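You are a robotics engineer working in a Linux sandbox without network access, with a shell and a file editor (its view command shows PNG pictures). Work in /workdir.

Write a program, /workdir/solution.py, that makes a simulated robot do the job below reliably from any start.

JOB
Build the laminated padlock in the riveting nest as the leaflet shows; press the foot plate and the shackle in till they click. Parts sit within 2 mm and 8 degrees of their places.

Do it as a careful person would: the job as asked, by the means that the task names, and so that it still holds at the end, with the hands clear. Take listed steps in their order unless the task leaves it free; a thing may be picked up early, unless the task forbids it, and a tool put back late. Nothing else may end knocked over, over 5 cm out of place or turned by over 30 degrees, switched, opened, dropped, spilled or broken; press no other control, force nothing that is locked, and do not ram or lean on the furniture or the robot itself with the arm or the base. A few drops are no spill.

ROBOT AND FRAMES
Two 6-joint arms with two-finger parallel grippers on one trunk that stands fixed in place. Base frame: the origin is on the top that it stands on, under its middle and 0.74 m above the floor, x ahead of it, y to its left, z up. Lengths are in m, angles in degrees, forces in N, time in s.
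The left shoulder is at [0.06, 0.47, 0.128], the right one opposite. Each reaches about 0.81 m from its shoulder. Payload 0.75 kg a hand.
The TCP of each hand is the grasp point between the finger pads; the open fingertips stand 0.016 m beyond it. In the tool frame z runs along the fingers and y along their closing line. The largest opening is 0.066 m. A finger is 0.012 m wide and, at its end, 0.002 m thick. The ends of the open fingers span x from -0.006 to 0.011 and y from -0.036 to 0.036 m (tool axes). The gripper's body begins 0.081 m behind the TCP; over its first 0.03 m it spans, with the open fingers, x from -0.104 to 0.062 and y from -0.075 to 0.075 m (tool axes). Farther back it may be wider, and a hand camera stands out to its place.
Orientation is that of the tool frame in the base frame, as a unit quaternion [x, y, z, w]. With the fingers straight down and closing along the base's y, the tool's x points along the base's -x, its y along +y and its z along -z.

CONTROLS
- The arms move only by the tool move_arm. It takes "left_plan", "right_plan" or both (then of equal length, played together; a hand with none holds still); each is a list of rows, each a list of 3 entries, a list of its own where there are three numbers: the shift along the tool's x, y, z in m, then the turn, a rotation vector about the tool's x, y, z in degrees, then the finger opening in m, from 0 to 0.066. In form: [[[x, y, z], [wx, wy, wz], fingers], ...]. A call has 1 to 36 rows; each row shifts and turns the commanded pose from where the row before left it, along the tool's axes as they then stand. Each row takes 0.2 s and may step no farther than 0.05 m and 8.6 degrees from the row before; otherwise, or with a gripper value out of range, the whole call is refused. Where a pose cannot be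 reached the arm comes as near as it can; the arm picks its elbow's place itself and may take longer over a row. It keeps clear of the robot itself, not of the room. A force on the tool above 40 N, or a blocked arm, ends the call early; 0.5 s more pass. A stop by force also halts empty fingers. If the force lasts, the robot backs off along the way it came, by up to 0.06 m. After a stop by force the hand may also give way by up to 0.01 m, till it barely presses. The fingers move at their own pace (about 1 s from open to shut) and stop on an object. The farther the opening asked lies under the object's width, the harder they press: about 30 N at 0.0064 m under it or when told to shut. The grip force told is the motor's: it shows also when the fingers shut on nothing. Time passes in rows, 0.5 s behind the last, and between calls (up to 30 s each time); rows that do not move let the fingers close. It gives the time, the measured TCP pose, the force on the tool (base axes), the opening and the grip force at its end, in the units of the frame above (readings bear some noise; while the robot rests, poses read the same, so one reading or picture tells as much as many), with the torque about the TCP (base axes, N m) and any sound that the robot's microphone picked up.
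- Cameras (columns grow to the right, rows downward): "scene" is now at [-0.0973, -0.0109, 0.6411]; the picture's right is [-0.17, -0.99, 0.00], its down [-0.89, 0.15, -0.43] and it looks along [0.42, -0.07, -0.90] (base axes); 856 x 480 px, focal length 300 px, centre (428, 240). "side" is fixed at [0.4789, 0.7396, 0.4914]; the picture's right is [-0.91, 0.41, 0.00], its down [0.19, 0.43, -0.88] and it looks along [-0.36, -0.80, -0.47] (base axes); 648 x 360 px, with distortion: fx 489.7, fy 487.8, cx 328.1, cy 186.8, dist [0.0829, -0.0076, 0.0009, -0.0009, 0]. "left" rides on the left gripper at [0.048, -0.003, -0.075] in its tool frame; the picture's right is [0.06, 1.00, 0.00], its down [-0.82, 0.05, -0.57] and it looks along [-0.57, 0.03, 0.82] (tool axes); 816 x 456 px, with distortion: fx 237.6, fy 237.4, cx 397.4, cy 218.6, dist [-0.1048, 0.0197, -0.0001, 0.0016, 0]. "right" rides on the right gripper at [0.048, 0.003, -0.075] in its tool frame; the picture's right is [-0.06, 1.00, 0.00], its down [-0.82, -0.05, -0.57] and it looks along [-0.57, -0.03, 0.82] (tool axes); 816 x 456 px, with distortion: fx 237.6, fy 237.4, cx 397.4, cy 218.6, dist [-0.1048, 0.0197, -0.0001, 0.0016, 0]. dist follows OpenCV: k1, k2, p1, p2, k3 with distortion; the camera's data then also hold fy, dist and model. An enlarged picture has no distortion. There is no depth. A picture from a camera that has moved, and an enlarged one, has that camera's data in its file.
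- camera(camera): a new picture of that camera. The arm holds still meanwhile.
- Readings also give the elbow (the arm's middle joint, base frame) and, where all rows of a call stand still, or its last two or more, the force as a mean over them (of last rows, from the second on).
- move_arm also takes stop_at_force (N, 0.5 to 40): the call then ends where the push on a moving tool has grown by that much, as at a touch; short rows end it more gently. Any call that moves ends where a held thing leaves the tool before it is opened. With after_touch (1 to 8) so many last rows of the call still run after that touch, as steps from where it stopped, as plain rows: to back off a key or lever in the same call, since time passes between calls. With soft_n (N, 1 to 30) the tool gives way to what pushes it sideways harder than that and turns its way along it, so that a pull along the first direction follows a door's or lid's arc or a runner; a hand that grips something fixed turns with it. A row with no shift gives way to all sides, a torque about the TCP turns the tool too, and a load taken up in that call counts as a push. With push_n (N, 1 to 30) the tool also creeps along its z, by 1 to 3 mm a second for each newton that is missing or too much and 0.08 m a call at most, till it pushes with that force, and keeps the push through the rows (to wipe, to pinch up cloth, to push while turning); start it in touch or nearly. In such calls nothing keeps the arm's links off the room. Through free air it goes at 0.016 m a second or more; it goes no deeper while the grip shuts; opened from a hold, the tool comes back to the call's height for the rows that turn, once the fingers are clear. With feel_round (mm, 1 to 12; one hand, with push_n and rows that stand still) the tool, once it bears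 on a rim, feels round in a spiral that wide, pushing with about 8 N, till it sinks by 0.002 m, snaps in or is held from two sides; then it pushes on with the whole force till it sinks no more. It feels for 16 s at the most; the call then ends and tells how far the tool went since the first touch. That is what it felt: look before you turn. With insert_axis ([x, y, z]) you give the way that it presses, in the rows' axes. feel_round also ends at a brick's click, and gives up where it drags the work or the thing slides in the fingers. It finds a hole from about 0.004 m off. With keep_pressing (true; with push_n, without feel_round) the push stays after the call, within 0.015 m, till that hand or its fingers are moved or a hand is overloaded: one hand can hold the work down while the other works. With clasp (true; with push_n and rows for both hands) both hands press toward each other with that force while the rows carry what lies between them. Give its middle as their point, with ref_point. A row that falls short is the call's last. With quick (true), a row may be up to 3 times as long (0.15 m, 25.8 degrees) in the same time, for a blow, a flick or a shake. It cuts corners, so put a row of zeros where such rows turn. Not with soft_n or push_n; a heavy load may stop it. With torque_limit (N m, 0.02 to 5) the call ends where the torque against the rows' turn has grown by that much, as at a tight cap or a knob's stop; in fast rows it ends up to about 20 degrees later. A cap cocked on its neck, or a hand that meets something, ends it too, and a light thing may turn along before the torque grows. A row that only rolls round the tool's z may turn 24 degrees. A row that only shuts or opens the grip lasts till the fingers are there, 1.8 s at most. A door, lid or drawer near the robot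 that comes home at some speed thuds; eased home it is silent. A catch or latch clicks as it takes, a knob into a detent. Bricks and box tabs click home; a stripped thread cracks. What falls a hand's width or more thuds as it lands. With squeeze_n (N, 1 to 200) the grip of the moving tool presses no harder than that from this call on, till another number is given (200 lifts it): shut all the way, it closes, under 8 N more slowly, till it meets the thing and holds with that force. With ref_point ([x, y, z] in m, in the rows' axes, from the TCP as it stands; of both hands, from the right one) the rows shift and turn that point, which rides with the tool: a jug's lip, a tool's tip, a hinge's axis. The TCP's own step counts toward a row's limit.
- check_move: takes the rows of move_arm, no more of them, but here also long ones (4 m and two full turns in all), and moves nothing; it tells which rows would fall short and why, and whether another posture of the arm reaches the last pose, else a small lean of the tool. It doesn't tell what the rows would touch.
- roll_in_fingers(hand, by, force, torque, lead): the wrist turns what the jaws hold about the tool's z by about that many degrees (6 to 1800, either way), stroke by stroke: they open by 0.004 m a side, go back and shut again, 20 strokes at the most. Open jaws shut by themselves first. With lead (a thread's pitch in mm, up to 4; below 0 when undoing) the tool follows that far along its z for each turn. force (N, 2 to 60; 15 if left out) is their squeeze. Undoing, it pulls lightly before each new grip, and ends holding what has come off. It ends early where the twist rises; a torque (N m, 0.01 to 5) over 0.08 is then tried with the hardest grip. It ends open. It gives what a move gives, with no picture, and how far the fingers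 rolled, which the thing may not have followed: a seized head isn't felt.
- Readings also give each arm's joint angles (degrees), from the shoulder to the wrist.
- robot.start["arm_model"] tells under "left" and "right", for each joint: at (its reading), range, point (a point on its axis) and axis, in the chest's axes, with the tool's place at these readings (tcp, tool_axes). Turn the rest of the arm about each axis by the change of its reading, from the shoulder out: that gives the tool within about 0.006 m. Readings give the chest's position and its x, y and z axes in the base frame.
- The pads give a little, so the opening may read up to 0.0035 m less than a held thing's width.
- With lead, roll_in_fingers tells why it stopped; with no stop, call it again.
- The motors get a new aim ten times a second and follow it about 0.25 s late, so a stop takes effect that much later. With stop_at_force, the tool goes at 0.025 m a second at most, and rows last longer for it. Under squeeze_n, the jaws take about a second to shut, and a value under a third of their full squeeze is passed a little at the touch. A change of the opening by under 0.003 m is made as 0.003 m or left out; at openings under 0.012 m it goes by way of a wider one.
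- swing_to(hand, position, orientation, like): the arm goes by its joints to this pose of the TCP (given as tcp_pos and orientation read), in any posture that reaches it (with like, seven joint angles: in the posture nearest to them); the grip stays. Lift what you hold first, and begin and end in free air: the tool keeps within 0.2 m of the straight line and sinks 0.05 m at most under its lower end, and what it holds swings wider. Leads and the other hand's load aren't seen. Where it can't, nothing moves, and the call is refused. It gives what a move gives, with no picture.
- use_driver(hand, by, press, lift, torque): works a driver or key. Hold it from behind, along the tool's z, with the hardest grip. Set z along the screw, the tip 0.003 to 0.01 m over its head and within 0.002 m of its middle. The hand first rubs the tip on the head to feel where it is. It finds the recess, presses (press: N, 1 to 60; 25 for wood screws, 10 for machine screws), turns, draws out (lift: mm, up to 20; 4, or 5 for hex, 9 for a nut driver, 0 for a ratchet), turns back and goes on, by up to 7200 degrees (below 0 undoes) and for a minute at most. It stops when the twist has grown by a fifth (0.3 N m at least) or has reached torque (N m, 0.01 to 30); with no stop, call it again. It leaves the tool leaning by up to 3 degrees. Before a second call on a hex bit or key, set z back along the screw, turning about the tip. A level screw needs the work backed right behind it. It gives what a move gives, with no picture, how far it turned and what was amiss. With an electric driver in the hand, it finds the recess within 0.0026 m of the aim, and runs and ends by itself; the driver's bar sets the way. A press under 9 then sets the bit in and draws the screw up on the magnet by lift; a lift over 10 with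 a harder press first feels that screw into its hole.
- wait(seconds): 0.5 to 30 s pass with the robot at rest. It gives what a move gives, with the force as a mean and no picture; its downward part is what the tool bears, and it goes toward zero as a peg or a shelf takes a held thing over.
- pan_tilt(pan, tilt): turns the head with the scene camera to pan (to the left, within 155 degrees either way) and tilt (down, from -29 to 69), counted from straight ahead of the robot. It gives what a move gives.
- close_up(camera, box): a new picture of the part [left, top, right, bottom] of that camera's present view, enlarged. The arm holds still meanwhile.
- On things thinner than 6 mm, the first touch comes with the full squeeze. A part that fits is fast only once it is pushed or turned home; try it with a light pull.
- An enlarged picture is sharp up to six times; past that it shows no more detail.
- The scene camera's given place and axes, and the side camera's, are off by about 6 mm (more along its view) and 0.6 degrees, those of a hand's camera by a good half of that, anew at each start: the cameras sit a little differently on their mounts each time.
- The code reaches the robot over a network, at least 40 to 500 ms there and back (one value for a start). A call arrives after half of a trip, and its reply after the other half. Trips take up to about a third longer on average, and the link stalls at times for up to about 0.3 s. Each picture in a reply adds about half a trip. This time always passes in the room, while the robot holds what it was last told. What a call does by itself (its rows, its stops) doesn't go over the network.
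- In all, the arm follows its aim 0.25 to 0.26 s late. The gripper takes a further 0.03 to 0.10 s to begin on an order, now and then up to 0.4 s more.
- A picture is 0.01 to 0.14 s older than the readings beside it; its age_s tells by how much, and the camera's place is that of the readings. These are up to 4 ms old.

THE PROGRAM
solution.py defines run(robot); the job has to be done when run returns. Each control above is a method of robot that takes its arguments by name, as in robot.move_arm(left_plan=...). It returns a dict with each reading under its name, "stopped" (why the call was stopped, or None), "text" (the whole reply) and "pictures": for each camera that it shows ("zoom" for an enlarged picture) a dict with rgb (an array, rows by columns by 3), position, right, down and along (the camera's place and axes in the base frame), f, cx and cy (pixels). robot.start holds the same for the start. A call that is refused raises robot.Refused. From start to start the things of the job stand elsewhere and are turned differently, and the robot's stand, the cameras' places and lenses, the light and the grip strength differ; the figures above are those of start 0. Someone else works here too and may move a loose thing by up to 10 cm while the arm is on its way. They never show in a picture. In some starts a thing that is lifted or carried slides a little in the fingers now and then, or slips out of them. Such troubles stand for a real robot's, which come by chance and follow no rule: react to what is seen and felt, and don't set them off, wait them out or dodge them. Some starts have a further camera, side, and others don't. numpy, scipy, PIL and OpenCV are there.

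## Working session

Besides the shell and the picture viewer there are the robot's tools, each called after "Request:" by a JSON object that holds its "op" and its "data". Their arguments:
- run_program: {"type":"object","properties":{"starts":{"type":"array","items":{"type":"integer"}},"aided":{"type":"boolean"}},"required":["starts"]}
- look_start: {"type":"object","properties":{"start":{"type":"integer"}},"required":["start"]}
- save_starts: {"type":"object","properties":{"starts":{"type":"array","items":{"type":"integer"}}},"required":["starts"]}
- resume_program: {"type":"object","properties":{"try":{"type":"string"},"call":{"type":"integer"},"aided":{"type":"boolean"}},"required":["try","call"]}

Start 0 reads:
clock: 0.0
left_tcp_pos: [0.3986, 0.27, 0.2127]
left_orientation: [0.002, 1.0, 0.004, -0.007]
left_ft_force: [-0.6, -0.5, -0.7]
left_ft_torque: [-0.01, -0.01, 0.0]
left_opening: 0.0659
left_grip_force: 0.1
left_joint angles: [30.6, 7.2, 0.0, 83.8, 0.0, 89.9, 30.4]
left_elbow: [0.143, 0.4211, 0.418]
right_tcp_pos: [0.3449, -0.0722, 0.2114]
right_orientation: [-0.004, 1.0, -0.007, -0.006]
right_ft_force: [-0.3, -0.5, 0.6]
right_ft_torque: [-0.01, 0.02, -0.04]
right_opening: 0.0659
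right_grip_force: 0.0
right_joint angles: [54.3, 28.8, 0.0, 51.8, 0.2, 100.5, 54.0]
right_elbow: [0.1749, -0.3101, 0.362]
chest position: [0.0, -0.0001, 0.1281]
chest axes: [[1.0, 0.0004, 0.0], [-0.0004, 1.0, 0.0], [0.0, 0.0, 1.0]]
head pan, tilt: [-9.8, 64.7]
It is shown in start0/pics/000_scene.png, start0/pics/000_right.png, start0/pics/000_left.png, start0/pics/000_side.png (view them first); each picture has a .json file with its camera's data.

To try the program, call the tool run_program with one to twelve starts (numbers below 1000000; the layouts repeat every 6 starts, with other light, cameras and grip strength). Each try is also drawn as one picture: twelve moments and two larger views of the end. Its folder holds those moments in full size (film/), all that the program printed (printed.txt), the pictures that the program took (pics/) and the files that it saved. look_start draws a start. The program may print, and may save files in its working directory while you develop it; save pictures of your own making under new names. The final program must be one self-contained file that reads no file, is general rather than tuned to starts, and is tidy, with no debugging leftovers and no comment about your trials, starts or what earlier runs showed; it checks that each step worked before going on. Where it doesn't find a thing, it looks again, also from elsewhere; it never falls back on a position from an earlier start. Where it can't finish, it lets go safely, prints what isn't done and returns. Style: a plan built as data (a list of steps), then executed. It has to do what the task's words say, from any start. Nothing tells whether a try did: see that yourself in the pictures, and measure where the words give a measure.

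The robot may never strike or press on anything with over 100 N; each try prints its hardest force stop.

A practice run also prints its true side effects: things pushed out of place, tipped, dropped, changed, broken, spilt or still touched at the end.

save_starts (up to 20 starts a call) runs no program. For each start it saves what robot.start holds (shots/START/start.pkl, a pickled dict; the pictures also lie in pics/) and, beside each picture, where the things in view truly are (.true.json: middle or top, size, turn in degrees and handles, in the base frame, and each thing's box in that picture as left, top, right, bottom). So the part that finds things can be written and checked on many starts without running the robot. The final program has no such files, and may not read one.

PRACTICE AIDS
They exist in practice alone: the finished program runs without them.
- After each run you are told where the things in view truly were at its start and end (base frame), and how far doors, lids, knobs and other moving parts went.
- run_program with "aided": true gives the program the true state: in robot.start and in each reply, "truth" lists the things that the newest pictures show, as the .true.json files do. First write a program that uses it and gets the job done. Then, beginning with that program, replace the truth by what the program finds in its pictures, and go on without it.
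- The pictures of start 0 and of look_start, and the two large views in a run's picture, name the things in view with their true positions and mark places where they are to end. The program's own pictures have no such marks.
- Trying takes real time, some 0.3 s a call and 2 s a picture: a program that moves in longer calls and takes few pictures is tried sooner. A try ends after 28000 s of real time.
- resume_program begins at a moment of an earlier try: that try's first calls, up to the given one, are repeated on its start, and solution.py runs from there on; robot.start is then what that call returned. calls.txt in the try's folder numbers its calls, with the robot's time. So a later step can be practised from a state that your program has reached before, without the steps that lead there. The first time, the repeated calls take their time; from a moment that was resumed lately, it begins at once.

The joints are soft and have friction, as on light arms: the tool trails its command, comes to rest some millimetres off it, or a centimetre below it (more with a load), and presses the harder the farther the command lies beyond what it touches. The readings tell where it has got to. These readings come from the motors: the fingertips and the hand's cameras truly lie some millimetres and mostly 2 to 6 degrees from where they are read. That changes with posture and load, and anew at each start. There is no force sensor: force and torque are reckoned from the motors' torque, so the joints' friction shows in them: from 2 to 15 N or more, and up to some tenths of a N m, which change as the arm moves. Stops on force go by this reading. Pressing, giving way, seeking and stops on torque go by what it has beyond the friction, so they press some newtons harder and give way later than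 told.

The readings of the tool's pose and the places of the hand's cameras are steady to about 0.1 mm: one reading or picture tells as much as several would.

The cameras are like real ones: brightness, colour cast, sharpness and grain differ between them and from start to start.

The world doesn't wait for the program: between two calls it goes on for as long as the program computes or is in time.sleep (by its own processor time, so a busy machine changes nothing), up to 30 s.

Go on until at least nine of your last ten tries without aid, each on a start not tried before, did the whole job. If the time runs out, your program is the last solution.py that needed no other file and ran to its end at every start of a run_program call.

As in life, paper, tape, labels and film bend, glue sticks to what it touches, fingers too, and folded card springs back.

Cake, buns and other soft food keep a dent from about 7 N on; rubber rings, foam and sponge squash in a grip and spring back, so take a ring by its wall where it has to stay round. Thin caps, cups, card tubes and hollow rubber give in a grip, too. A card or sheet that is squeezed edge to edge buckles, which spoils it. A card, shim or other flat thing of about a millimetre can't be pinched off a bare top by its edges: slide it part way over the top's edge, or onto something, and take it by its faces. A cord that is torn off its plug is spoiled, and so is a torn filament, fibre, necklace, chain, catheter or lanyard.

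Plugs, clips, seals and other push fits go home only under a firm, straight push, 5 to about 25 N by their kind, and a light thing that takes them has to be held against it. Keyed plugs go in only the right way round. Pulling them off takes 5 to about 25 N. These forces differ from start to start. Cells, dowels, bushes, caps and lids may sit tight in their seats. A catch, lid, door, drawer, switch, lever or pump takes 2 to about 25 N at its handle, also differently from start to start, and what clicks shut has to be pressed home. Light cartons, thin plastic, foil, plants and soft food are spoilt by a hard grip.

```bash
cd /workdir; ls -laR . | head -50; cat start0/pics/*.json; nproc; free -g; python3 -c "import cv2, scipy, numpy; print(cv2.__version__, scipy.__version__, numpy.__version__)"
```

```text
.:
total 16
drwxr-xr-x  4 agent agent 4096 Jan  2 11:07 .
drwxr-xr-x 22 root  root  4096 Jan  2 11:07 ..
drwxr-xr-x  2 agent agent 4096 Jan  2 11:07 pics
drwxr-xr-x  3 agent agent 4096 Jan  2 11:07 start0

./pics:
total 8
drwxr-xr-x 2 agent agent 4096 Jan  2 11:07 .
drwxr-xr-x 4 agent agent 4096 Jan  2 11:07 ..

./start0:
total 12
drwxr-xr-x 3 agent agent 4096 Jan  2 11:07 .
drwxr-xr-x 4 agent agent 4096 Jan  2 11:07 ..
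drwxr-xr-x 2 agent agent 4096 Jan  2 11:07 pics

./start0/pics:
total 1760
drwxr-xr-x 2 agent agent   4096 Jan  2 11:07 .
drwxr-xr-x 3 agent agent   4096 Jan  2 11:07 ..
-rw-r--r-- 1 agent agent    276 Jan  1  1970 000_left.json
-rw-r--r-- 1 agent agent 398852 Jan  1  1970 000_left.png
-rw-r--r-- 1 agent agent    279 Jan  1  1970 000_right.json
-rw-r--r-- 1 agent agent 483791 Jan  1  1970 000_right.png
-rw-r--r-- 1 agent agent    198 Jan  1  1970 000_scene.json
-rw-r--r-- 1 agent agent 558790 Jan  1  1970 000_scene.png
-rw-r--r-- 1 agent agent    276 Jan  1  1970 000_side.json
-rw-r--r-- 1 agent agent 327646 Jan  1  1970 000_side.png
{"position": [0.352, 0.2669, 0.2872], "right": [-0.0556, 0.9984, 0.0107], "down": [0.8248, 0.0399, 0.5641], "along": [0.5628, 0.0402, -0.8257], "f": 237.6, "cx": 397.4, "cy": 218.6, "fy": 237.4, "dist": [-0.1048, 0.0197, -0.0001, 0.0016, 0], "model": "radial", "age_s": 0.133}{"position": [0.2968, -0.0688, 0.2868], "right": [0.0544, 0.9985, -0.0129], "down": [0.8242, -0.0376, 0.5651], "along": [0.5637, -0.0413, -0.825], "f": 237.6, "cx": 397.4, "cy": 218.6, "fy": 237.4, "dist": [-0.1048, 0.0197, -0.0001, 0.0016, 0], "model": "radial", "age_s": 0.125}{"position": [-0.0973, -0.0109, 0.6411], "right": [-0.1704, -0.9854, 0.0], "down": [-0.8905, 0.154, -0.428], "along": [0.4218, -0.0729, -0.9038], "f": 299.5, "cx": 428.0, "cy": 240.0, "age_s": 0.14}{"position": [0.4789, 0.7396, 0.4914], "right": [-0.9133, 0.4073, 0.0], "down": [0.1932, 0.4333, -0.8803], "along": [-0.3586, -0.804, -0.4744], "f": 489.7, "cx": 328.1, "cy": 186.8, "fy": 487.8, "dist": [0.0829, -0.0076, 0.0009, -0.0009, 0], "model": "radial", "age_s": 0.136}2
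               total        used        free      shared  buff/cache   available
Mem:               3           0           3           0           0           3
Swap:              0           0           0
4.12.0 1.16.1 2.3.5
```

View /workdir/start0/pics/000_scene.png

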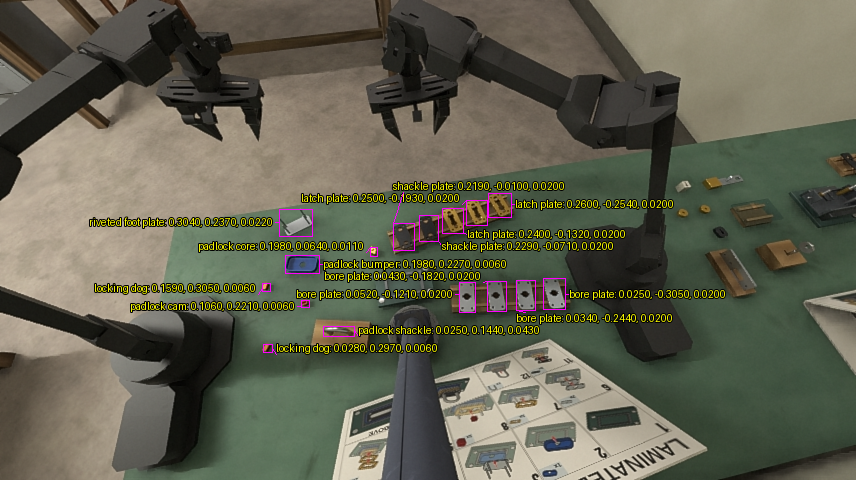

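View /workdir/start0/pics/000_right.png

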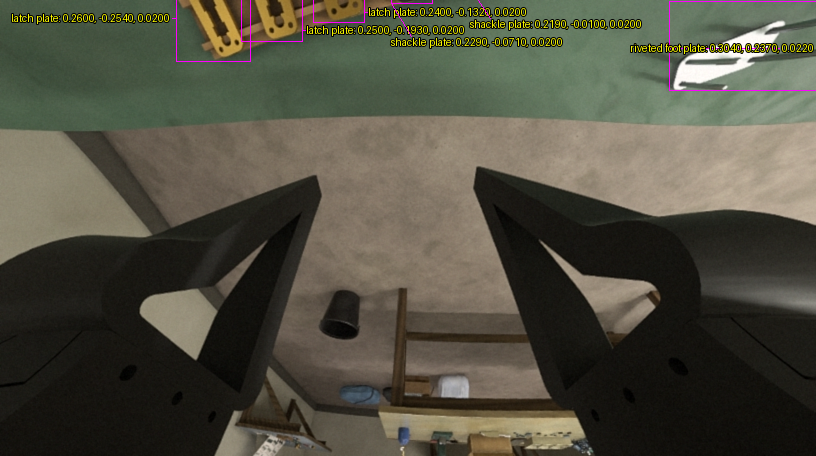

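View /workdir/start0/pics/000_left.png

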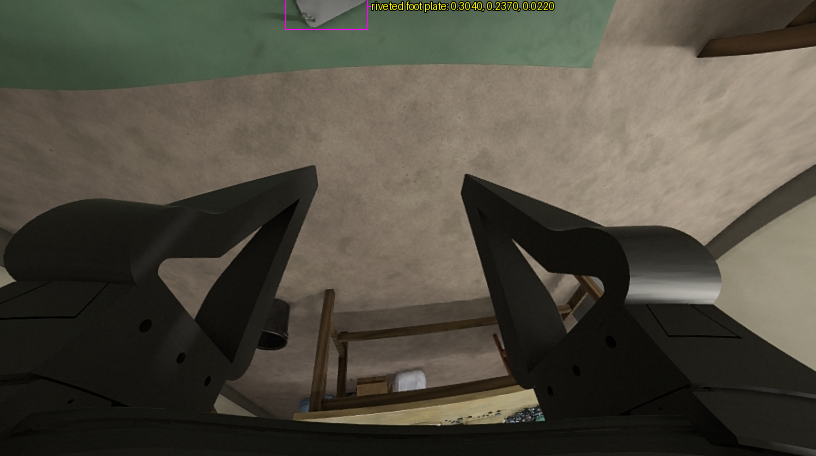

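View /workdir/start0/pics/000_side.png

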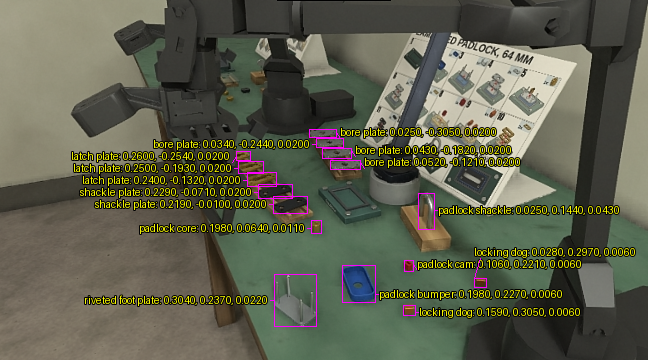

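Request:
{"op": "save_starts", "data": {"starts": [0,1,2,3,4,5,6,7,8,9,10,11,12,13,14,15,16,17]}}

```text
shots/0: start.pkl, pics/000_scene.true.json, pics/000_right.true.json, pics/000_left.true.json, pics/000_side.true.json
shots/1: start.pkl, pics/000_scene.true.json, pics/000_right.true.json, pics/000_left.true.json, pics/000_side.true.json
shots/2: start.pkl, pics/000_scene.true.json, pics/000_right.true.json, pics/000_left.true.json, pics/000_side.true.json
shots/3: start.pkl, pics/000_scene.true.json, pics/000_right.true.json, pics/000_left.true.json, pics/000_side.true.json
shots/4: start.pkl, pics/000_scene.true.json, pics/000_right.true.json, pics/000_left.true.json, pics/000_side.true.json
shots/5: start.pkl, pics/000_scene.true.json, pics/000_right.true.json, pics/000_left.true.json, pics/000_side.true.json
shots/6: start.pkl, pics/000_scene.true.json, pics/000_right.true.json, pics/000_left.true.json, pics/000_side.true.json
shots/7: start.pkl, pics/000_scene.true.json, pics/000_right.true.json, pics/000_left.true.json, pics/000_side.true.json
shots/8: start.pkl, pics/000_scene.true.json, pics/000_right.true.json, pics/000_left.true.json, pics/000_side.true.json
shots/9: start.pkl, pics/000_scene.true.json, pics/000_right.true.json, pics/000_left.true.json, pics/000_side.true.json
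shots/10: start.pkl, pics/000_scene.true.json, pics/000_right.true.json, pics/000_left.true.json, pics/000_side.true.json
shots/11: start.pkl, pics/000_scene.true.json, pics/000_right.true.json, pics/000_left.true.json, pics/000_side.true.json
shots/12: start.pkl, pics/000_scene.true.json, pics/000_right.true.json, pics/000_left.true.json, pics/000_side.true.json
shots/13: start.pkl, pics/000_scene.true.json, pics/000_right.true.json, pics/000_left.true.json, pics/000_side.true.json
shots/14: start.pkl, pics/000_scene.true.json, pics/000_right.true.json, pics/000_left.true.json, pics/000_side.true.json
shots/15: start.pkl, pics/000_scene.true.json, pics/000_right.true.json, pics/000_left.true.json, pics/000_side.true.json
shots/16: start.pkl, pics/000_scene.true.json, pics/000_right.true.json, pics/000_left.true.json, pics/000_side.true.json
shots/17: start.pkl, pics/000_scene.true.json, pics/000_right.true.json, pics/000_left.true.json, pics/000_side.true.json
```

```bash
cd /workdir; ls -R shots | head -40; cat shots/0/pics/*scene*.true.json; python3 -c "
import pickle
d=pickle.load(open('shots/0/start.pkl','rb'))
for k,v in d.items():
    if k!='pictures': print(k,':',v)
for k,v in d['pictures'].items(): print(k,{a:(b if a!='rgb' else b.shape) for a,b in v.items()})
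"; pip list 2>/dev/null
```

```text
shots:
0
1
10
11
12
13
14
15
16
17
2
3
4
5
6
7
8
9

shots/0:
pics
start.pkl

shots/0/pics:
000_left.json
000_left.png
000_left.true.json
000_right.json
000_right.png
000_right.true.json
000_scene.json
000_scene.png
000_scene.true.json
000_side.json
000_side.png
000_side.true.json

shots/1:
pics
{"time_s": 0.0, "things": [{"name": "padlock bumper", "centre": [0.198, 0.227, 0.006], "size": [0.069, 0.037, 0.012], "yaw": 78.0, "tilt": 0, "foot_top_z": [0.0, 0.012], "box": [285, 255, 319, 273]}, {"name": "bore plate", "centre": [0.025, -0.305, 0.02], "size": [0.064, 0.032, 0.004], "yaw": 175.0, "tilt": 0, "foot_top_z": [0.018, 0.022], "box": [543, 278, 565, 309]}, {"name": "bore plate", "centre": [0.034, -0.244, 0.02], "size": [0.064, 0.032, 0.004], "yaw": 170.0, "tilt": 0, "foot_top_z": [0.018, 0.022], "box": [516, 280, 535, 310]}, {"name": "bore plate", "centre": [0.043, -0.182, 0.02], "size": [0.064, 0.032, 0.004], "yaw": 173.0, "tilt": 0, "foot_top_z": [0.018, 0.022], "box": [487, 281, 506, 311]}, {"name": "bore plate", "centre": [0.052, -0.121, 0.02], "size": [0.064, 0.032, 0.004], "yaw": 169.0, "tilt": 0, "foot_top_z": [0.018, 0.022], "box": [459, 282, 475, 312]}, {"name": "latch plate", "centre": [0.26, -0.254, 0.02], "size": [0.064, 0.032, 0.004], "yaw": -167.0, "tilt": 0, "foot_top_z": [0.018, 0.022], "box": [488, 193, 511, 217]}, {"name": "latch plate", "centre": [0.25, -0.193, 0.02], "size": [0.064, 0.032, 0.004], "yaw": -172.0, "tilt": 0, "foot_top_z": [0.018, 0.022], "box": [466, 200, 487, 225]}, {"name": "latch plate", "centre": [0.24, -0.132, 0.02], "size": [0.064, 0.032, 0.004], "yaw": -169.0, "tilt": 0, "foot_top_z": [0.018, 0.022], "box": [442, 208, 463, 233]}, {"name": "shackle plate", "centre": [0.229, -0.071, 0.02], "size":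 [0.064, 0.032, 0.004], "yaw": -173.0, "tilt": 0, "foot_top_z": [0.018, 0.022], "box": [419, 215, 438, 241]}, {"name": "shackle plate", "centre": [0.219, -0.01, 0.02], "size": [0.064, 0.032, 0.004], "yaw": -167.0, "tilt": 0, "foot_top_z": [0.018, 0.022], "box": [393, 223, 414, 250]}, {"name": "padlock core", "centre": [0.198, 0.064, 0.011], "size": [0.014, 0.019, 0.021], "yaw": 108.0, "tilt": 0, "foot_top_z": [0.0, 0.021], "box": [370, 247, 377, 256]}, {"name": "padlock cam", "centre": [0.106, 0.221, 0.006], "size": [0.012, 0.01, 0.011], "yaw": 103.0, "tilt": 0, "foot_top_z": [0.0, 0.011], "box": [301, 300, 309, 307]}, {"name": "locking dog", "centre": [0.159, 0.305, 0.006], "size": [0.008, 0.014, 0.011], "yaw": 73.0, "tilt": 0, "foot_top_z": [0.0, 0.011], "box": [262, 283, 270, 291]}, {"name": "locking dog", "centre": [0.028, 0.297, 0.006], "size": [0.008, 0.014, 0.011], "yaw": 61.0, "tilt": 0, "foot_top_z": [0.0, 0.011], "box": [263, 344, 272, 352]}, {"name": "riveted foot plate", "centre": [0.304, 0.237, 0.022], "size": [0.064, 0.032, 0.043], "yaw": 111.0, "tilt": 0, "foot_top_z": [0.0, 0.043], "box": [279, 209, 312, 236]}, {"name": "padlock shackle", "centre": [0.025, 0.144, 0.043], "size": [0.051, 0.01, 0.074], "yaw": 77.0, "tilt": 0, "foot_top_z": [0.006, 0.08], "box": [323, 326, 354, 336]}]}stopped : None
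text : clock: 0.0
left_tcp_pos: [0.3986, 0.27, 0.2127]
left_orientation: [0.002, 1.0, 0.004, -0.007]
left_ft_force: [-0.6, -0.5, -0.7]
left_ft_torque: [-0.01, -0.01, 0.0]
left_opening: 0.0659
left_grip_force: 0.1
left_joint angles: [30.6, 7.2, 0.0, 83.8, 0.0, 89.9, 30.4]
left_elbow: [0.143, 0.4211, 0.418]
right_tcp_pos: [0.3449, -0.0722, 0.2114]
right_orientation: [-0.004, 1.0, -0.007, -0.006]
right_ft_force: [-0.3, -0.5, 0.6]
right_ft_torque: [-0.01, 0.02, -0.04]
right_opening: 0.0659
right_grip_force: 0.0
right_joint angles: [54.3, 28.8, 0.0, 51.8, 0.2, 100.5, 54.0]
right_elbow: [0.1749, -0.3101, 0.362]
chest position: [0.0, -0.0001, 0.1281]
chest axes: [[1.0, 0.0004, 0.0], [-0.0004, 1.0, 0.0], [0.0, 0.0, 1.0]]
head pan, tilt: [-9.8, 64.7]
clock : 0.0
left_tcp_pos : [0.3986, 0.27, 0.2127]
left_orientation : [0.002, 1.0, 0.004, -0.007]
left_ft_force : [-0.6, -0.5, -0.7]
left_ft_torque : [-0.01, -0.01, 0.0]
left_opening : 0.0659
left_grip_force : 0.1
left_joint angles : [30.6, 7.2, 0.0, 83.8, 0.0, 89.9, 30.4]
left_elbow : [0.143, 0.4211, 0.418]
right_tcp_pos : [0.3449, -0.0722, 0.2114]
right_orientation : [-0.004, 1.0, -0.007, -0.006]
right_ft_force : [-0.3, -0.5, 0.6]
right_ft_torque : [-0.01, 0.02, -0.04]
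right_opening : 0.0659
right_grip_force : 0.0
right_joint angles : [54.3, 28.8, 0.0, 51.8, 0.2, 100.5, 54.0]
right_elbow : [0.1749, -0.3101, 0.362]
chest position : [0.0, -0.0001, 0.1281]
chest axes : [[1.0, 0.0004, 0.0], [-0.0004, 1.0, 0.0], [0.0, 0.0, 1.0]]
head pan, tilt : [-9.8, 64.7]
arm_model : {'left': {'at': [30.59, 7.22, 0.0, 83.84, 0.0, 89.92, 30.36], 'range': [[-175.0, 175.0], [-104.0, 70.0], [0.0, 0.0], [2.0, 178.0], [-175.0, 175.0], [-105.0, 126.0], [-175.0, 175.0]], 'point': [[0.06, 0.47, -0.048], [0.06, 0.47, 0.0], [0.06, 0.47, 0.0], [0.1433, 0.4207, 0.2902], [0.3155, 0.319, 0.2865], [0.4015, 0.2681, 0.2846], [0.4, 0.269, 0.1799]], 'axis': [[0.0, 0.0, -1.0], [0.5089, 0.8608, 0.0], [0.0, 0.0, 0.0], [0.5089, 0.8608, 0.0], [-0.8607, 0.5088, 0.0185], [0.5089, 0.8608, -0.0001], [0.0147, -0.0086, 0.9999]], 'slides': [False, False, False, False, False, False, False], 'tcp': [0.3987, 0.2698, 0.0849], 'tool_axes': [[-0.9999, 0.0032, 0.0139], [0.0033, 1.0, 0.0086], [-0.0139, 0.0086, -0.9999]]}, 'right': {'at': [54.33, 28.82, 0.0, 51.8, 0.17, 100.45, 53.97], 'range': [[-175.0, 175.0], [-104.0, 70.0], [0.0, 0.0], [2.0, 178.0], [-175.0, 175.0], [-105.0, 126.0], [-175.0, 175.0]], 'point': [[0.06, -0.47, -0.048], [0.06, -0.47, 0.0], [0.06, -0.47, 0.0], [0.1748, -0.3101, 0.2342], [0.2898, -0.1498, 0.2668], [0.3474, -0.0697, 0.2831], [0.346, -0.0711, 0.1783]], 'axis': [[0.0, 0.0, 1.0], [-0.8124, 0.5831, 0.0], [0.0, 0.0, 0.0], [-0.8124, 0.5831, 0.0], [0.5753, 0.8015, 0.163], [-0.8127, 0.5827, 0.0029], [-0.0133, -0.0135, -0.9998]], 'slides': [False, False, False, False, False, False, False], 'tcp': [0.3448, -0.0724, 0.0834], 'tool_axes': [[-0.9999, -0.0059, 0.0126], [-0.0061, 0.9999, -0.0134], [-0.0125, -0.0135, -0.9998]]}}
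scene {'position': array([-0.0973, -0.0109,  0.6411]), 'right': array([-0.1704, -0.9854,  0.    ]), 'down': array([-0.8905,  0.154 , -0.428 ]), 'along': array([ 0.4218, -0.0729, -0.9038]), 'f': 299.5, 'cx': 428.0, 'cy': 240.0, 'age_s': 0.14, 'rgb': (480, 856, 3)}
right {'position': array([ 0.2968, -0.0688,  0.2868]), 'right': array([ 0.0544,  0.9985, -0.0129]), 'down': array([ 0.8242, -0.0376,  0.5651]), 'along': array([ 0.5637, -0.0413, -0.825 ]), 'f': 237.6, 'cx': 397.4, 'cy': 218.6, 'fy': 237.4, 'dist': array([-1.048e-01,  1.970e-02, -1.000e-04,  1.600e-03,  0.000e+00]), 'model': 'radial', 'age_s': 0.125, 'rgb': (456, 816, 3)}
left {'position': array([0.352 , 0.2669, 0.2872]), 'right': array([-0.0556,  0.9984,  0.0107]), 'down': array([0.8248, 0.0399, 0.5641]), 'along': array([ 0.5628,  0.0402, -0.8257]), 'f': 237.6, 'cx': 397.4, 'cy': 218.6, 'fy': 237.4, 'dist': array([-1.048e-01,  1.970e-02, -1.000e-04,  1.600e-03,  0.000e+00]), 'model': 'radial', 'age_s': 0.133, 'rgb': (456, 816, 3)}
side {'position': array([0.4789, 0.7396, 0.4914]), 'right': array([-0.9133,  0.4073,  0.    ]), 'down': array([ 0.1932,  0.4333, -0.8803]), 'along': array([-0.3586, -0.804 , -0.4744]), 'f': 489.7, 'cx': 328.1, 'cy': 186.8, 'fy': 487.8, 'dist': array([ 0.0829, -0.0076,  0.0009, -0.0009,  0.    ]), 'model': 'radial', 'age_s': 0.136, 'rgb': (360, 648, 3)}
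```

View /workdir/w/sc.png

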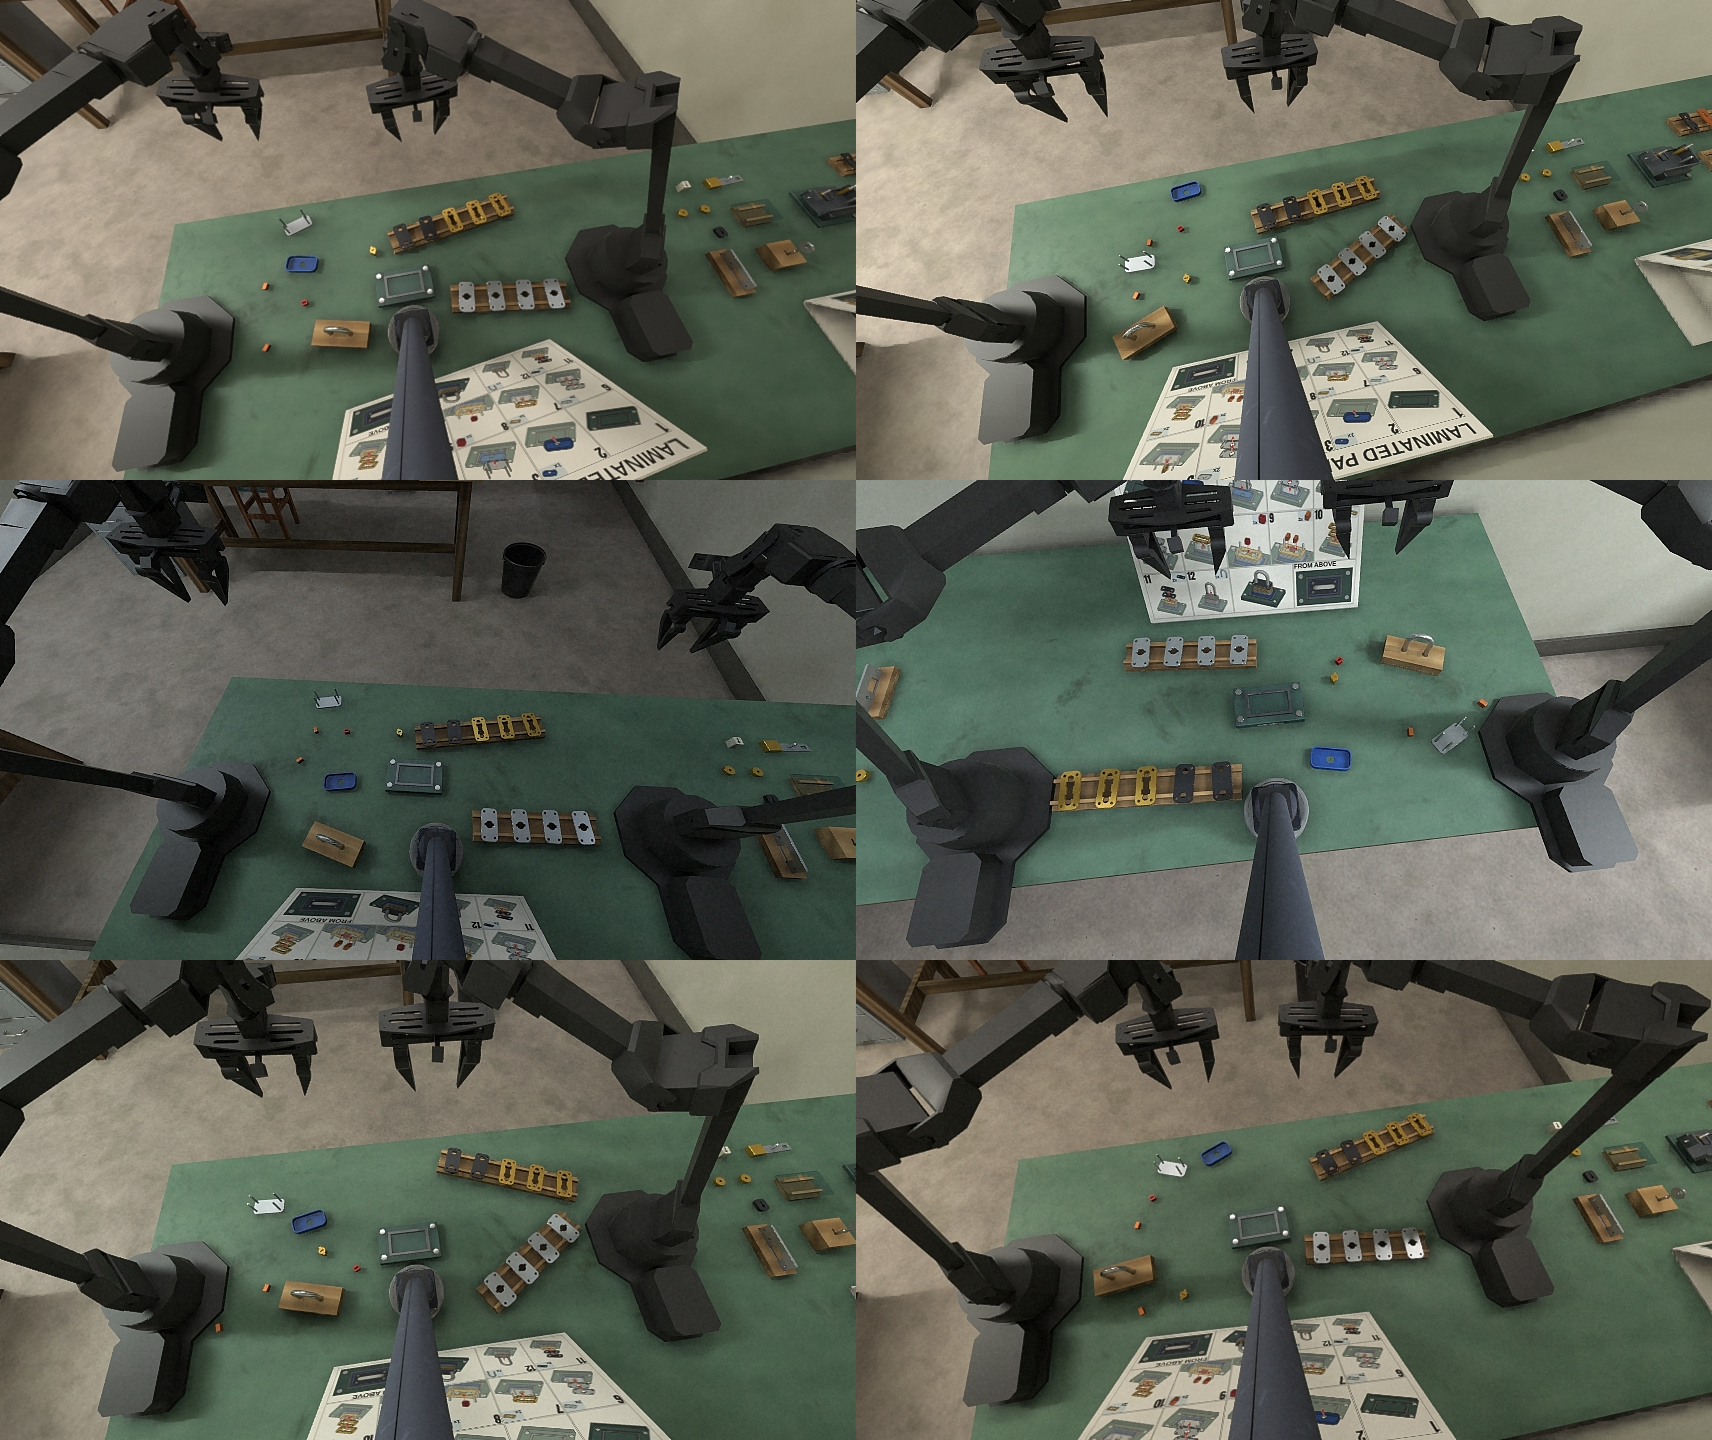

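```bash
cd /workdir; cat > solution.py <<'EOF'
import numpy as np
def run(robot):
    for i in range(1):
        r=robot.move_arm(left_plan=[[[0,0.04,0],[0,0,0],0.066]]*7,right_plan=[[[0,-0.04,0],[0,0,0],0.066]]*6+[[[0,0,0],[0,0,0],0.066]])
        print(r['text']); print(list(r['pictures']))
    r=robot.pan_tilt(pan=0,tilt=35)
    print(r['text']); print(list(r['pictures']))
    r=robot.camera(camera='scene')
    print(r['text'])
    p=r['pictures']['scene']
    def proj(X):
        d=np.array(X)-p['position']
        return p['cx']+p['f']*(d@p['right'])/(d@p['along']),p['cy']+p['f']*(d@p['down'])/(d@p['along'])
    u,v=proj([0.5,-0.02,0.13])
    print(u,v)
    r=robot.close_up(camera='scene',box=[u-140,v-110,u+140,v+110])
    print(r['text'])
    print({a:(b if a!='rgb' else b.shape) for a,b in r['pictures']['zoom'].items()})
    for dv in (-60,0,60):
        for du in (-70,0,70):
            robot.close_up(camera='scene',box=[u+du-50,v+dv-35,u+du+50,v+dv+35])
EOF
```

```text
(no output)
```

Request:
{"op": "run_program", "data": {"starts": [3]}}

```text
start 3: the program ran to its end; ended at 9 s after 13 calls; force stops 0; side effects: none; picture: runs/002_start3/film.png
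truly, at the start (base frame, m): padlock bumper middle [0.082, -0.101, 0.006], turned -102.0 degrees; bore plate middle [0.325, 0.225, 0.02], turned -2.0 degrees; bore plate middle [0.32, 0.164, 0.02], turned -7.0 degrees; bore plate middle [0.315, 0.102, 0.02], turned -4.0 degrees; bore plate middle [0.31, 0.04, 0.02], turned -8.0 degrees; latch plate middle [0.072, 0.332, 0.02], turned 0.0 degrees; latch plate middle [0.069, 0.27, 0.02], turned -5.0 degrees; latch plate middle [0.066, 0.208, 0.02], turned -2.0 degrees; shackle plate middle [0.063, 0.146, 0.02], turned -6.0 degrees; shackle plate middle [0.06, 0.084, 0.02], turned 0.0 degrees; padlock core middle [0.234, -0.131, 0.011], turned -106.0 degrees; padlock cam middle [0.272, -0.147, 0.006], turned -55.0 degrees; locking dog middle [0.114, -0.248, 0.006], turned -97.0 degrees; locking dog middle [0.155, -0.39, 0.006], turned -50.0 degrees; riveted foot plate middle [0.097, -0.315, 0.022], turned -62.0 degrees; padlock shackle middle [0.265, -0.286, 0.043], turned -112.0 degrees
truly, at the end (base frame, m): padlock bumper middle [0.082, -0.101, 0.006], turned -102.0 degrees; bore plate middle [0.325, 0.225, 0.02], turned -2.0 degrees; bore plate middle [0.32, 0.164, 0.02], turned -7.0 degrees; bore plate middle [0.315, 0.102, 0.02], turned -4.0 degrees; bore plate middle [0.31, 0.04, 0.02], turned -8.0 degrees; latch plate middle [0.072, 0.332, 0.02], turned 0.0 degrees; latch plate middle [0.069, 0.27, 0.02], turned -5.0 degrees; latch plate middle [0.066, 0.208, 0.02], turned -2.0 degrees; padlock core middle [0.234, -0.131, 0.011], turned -106.0 degrees; padlock cam middle [0.272, -0.147, 0.006], turned -55.0 degrees; locking dog middle [0.114, -0.248, 0.006], turned -97.0 degrees; riveted foot plate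 middle [0.097, -0.315, 0.022], turned -62.0 degrees; padlock shackle middle [0.265, -0.286, 0.043], turned -112.0 degrees; shackle stand middle [0.265, -0.286, 0.012], turned -112.0 degrees; short plate rest middle [0.318, 0.133, 0.009], turned -95.0 degrees; long plate rest middle [0.066, 0.208, 0.009], turned -93.0 degrees
clock: 2.1
left_tcp_pos: [0.3416, 0.374, 0.2147]
left_orientation: [0.002, 1.0, 0.003, -0.007]
left_ft_force: [7.3, -1.9, 3.3]
left_ft_torque: [0.14, 0.12, 0.03]
left_opening: 0.066
left_grip_force: 0.1
left_joint angles: [18.8, -10.9, 0.0, 104.7, 0.0, 87.2, 18.6]
left_elbow: [0.0608, 0.4701, 0.4341]
right_tcp_pos: [0.3127, -0.4083, 0.2399]
right_orientation: [-0.003, 1.0, 0.004, -0.007]
right_ft_force: [7.2, 2.9, 2.3]
right_ft_torque: [0.13, -0.22, -0.02]
right_opening: 0.066
right_grip_force: 0.1
right_joint angles: [13.3, -18.3, 0.0, 106.7, 0.5, 92.2, 13.0]
right_elbow: [0.0239, -0.4789, 0.432]
left joints allow a turn about the tool's z of: [190.0, -150.0]
right joints allow a turn about the tool's z of: [160.0, -180.0]
chest position: [-0.0001, -0.0, 0.1278]
chest axes: [[1.0, 0.0, 0.0], [0.0, 1.0, 0.0], [0.0, 0.0, 1.0]]
head pan, tilt: [-6.0, 67.1]
[]
clock: 3.7
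left_tcp_pos: [0.3413, 0.3741, 0.2146]
left_orientation: [0.002, 1.0, 0.003, -0.008]
left_ft_force: [7.6, -2.9, 2.7]
left_ft_torque: [0.12, 0.09, 0.04]
left_opening: 0.066
left_grip_force: 0.1
left_joint angles: [18.8, -11.0, 0.0, 104.8, 0.0, 87.2, 18.5]
left_elbow: [0.0608, 0.4701, 0.4341]
right_tcp_pos: [0.3128, -0.4087, 0.2399]
right_orientation: [-0.003, 1.0, 0.004, -0.007]
right_ft_force: [5.9, 1.7, 0.3]
right_ft_torque: [0.11, -0.26, -0.06]
right_opening: 0.066
right_grip_force: 0.1
right_joint angles: [13.3, -18.3, 0.0, 106.7, 0.5, 92.2, 12.9]
right_elbow: [0.0239, -0.4789, 0.432]
chest position: [-0.0001, -0.0, 0.1278]
chest axes: [[1.0, 0.0, 0.0], [0.0, 1.0, 0.0], [0.0, 0.0, 1.0]]
head pan, tilt: [0.1, 35.0]
[]
taken
438.33102360916155 302.5754882033917
2.18 times; it has an f, cx and cy of its own
{'position': array([-6.720e-02,  2.000e-04,  6.825e-01]), 'right': array([ 0.0015, -1.    ,  0.    ]), 'down': array([-0.5733, -0.0009, -0.8193]), 'along': array([ 0.8193,  0.0012, -0.5733]), 'f': 836.7, 'cx': 405.5, 'cy': 103.4, 'age_s': 0.052, 'rgb': (480, 856, 3)}
```

```bash
cd /workdir; ls -R runs/002_start3; cat runs/002_start3/calls.txt
```

```text
runs/002_start3:
calls.txt
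film
film.png
pics
printed.txt
solution.py

runs/002_start3/film:
00_0s.png
01_0s.png
02_0s.png
03_4s.png
04_4s.png
05_4s.png
06_4s.png
07_4s.png
08_4s.png
09_9s.png
10_9s.png
11_9s.png

runs/002_start3/pics:
000_left.json
000_left.png
000_right.json
000_right.png
000_scene.json
000_scene.png
000_side.json
000_side.png
003_scene.json
003_scene.png
004_zoom.json
004_zoom.png
005_zoom.json
005_zoom.png
006_zoom.json
006_zoom.png
007_zoom.json
007_zoom.png
008_zoom.json
008_zoom.png
009_zoom.json
009_zoom.png
010_zoom.json
010_zoom.png
011_zoom.json
011_zoom.png
012_zoom.json
012_zoom.png
013_zoom.json
013_zoom.png
1 2.1 s move_arm
2 3.7 s pan_tilt
3 4.1 s camera
4 4.5 s close_up
5 5.0 s close_up
6 5.4 s close_up
7 5.9 s close_up
8 6.3 s close_up
9 6.8 s close_up
10 7.2 s close_up
11 7.7 s close_up
12 8.1 s close_up
13 8.5 s close_up
```

View /workdir/runs/002_start3/film.png

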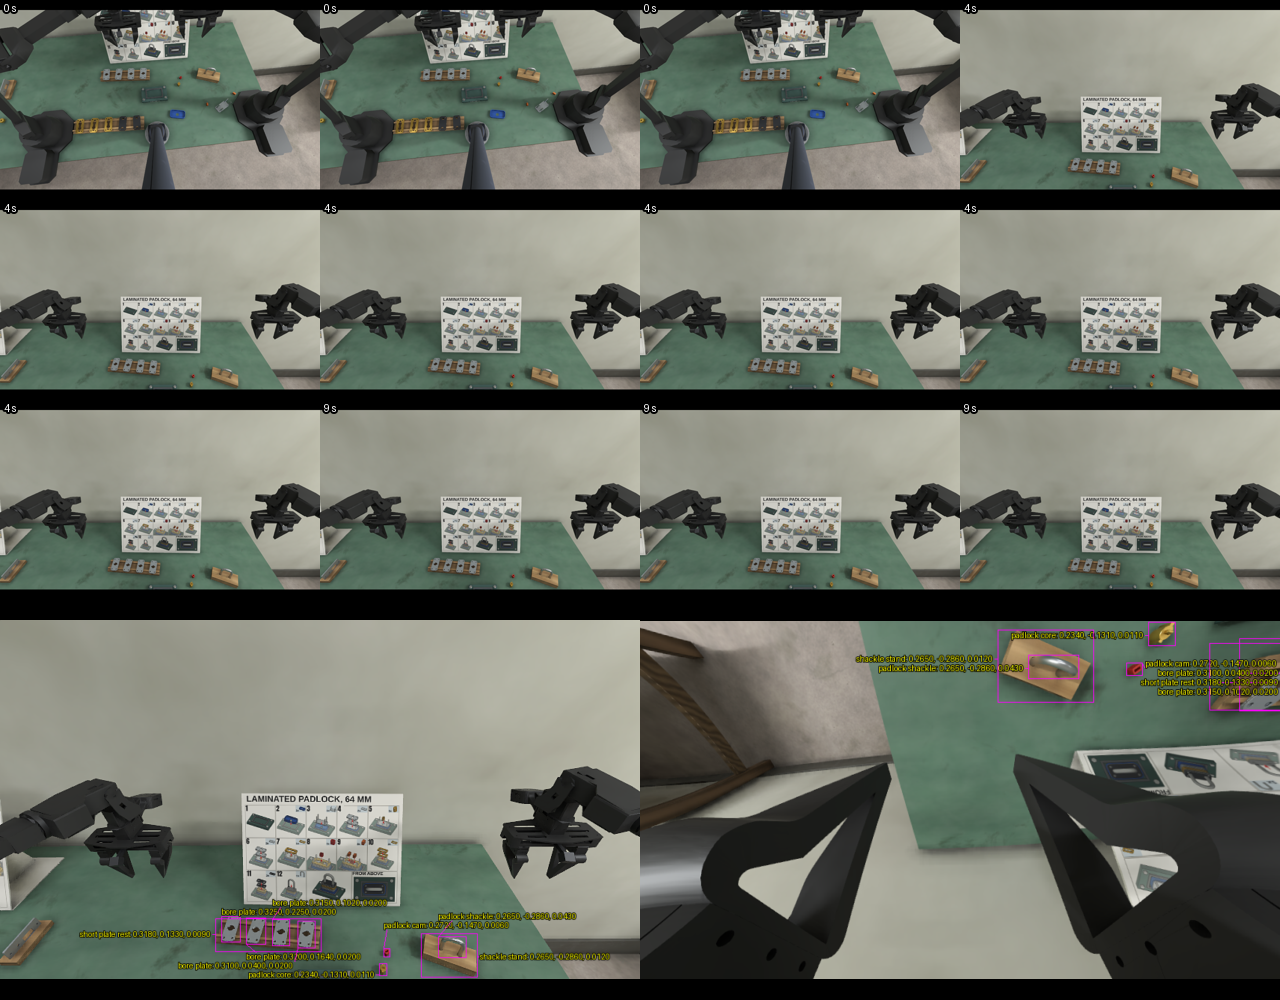

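```bash
cd /workdir; python3 -c "
import cv2,numpy as np
I=lambda i:cv2.imread(f'runs/002_start3/pics/{i:03d}_zoom.png')
cv2.imwrite('w/a.png',np.vstack([np.hstack([I(5),I(6)]),np.hstack([I(7),I(8)])]))
cv2.imwrite('w/b.png',np.vstack([np.hstack([I(9),I(10)]),np.hstack([I(11),I(12)]),np.hstack([I(13),I(4)])]))
"
```

```text
(no output)
```

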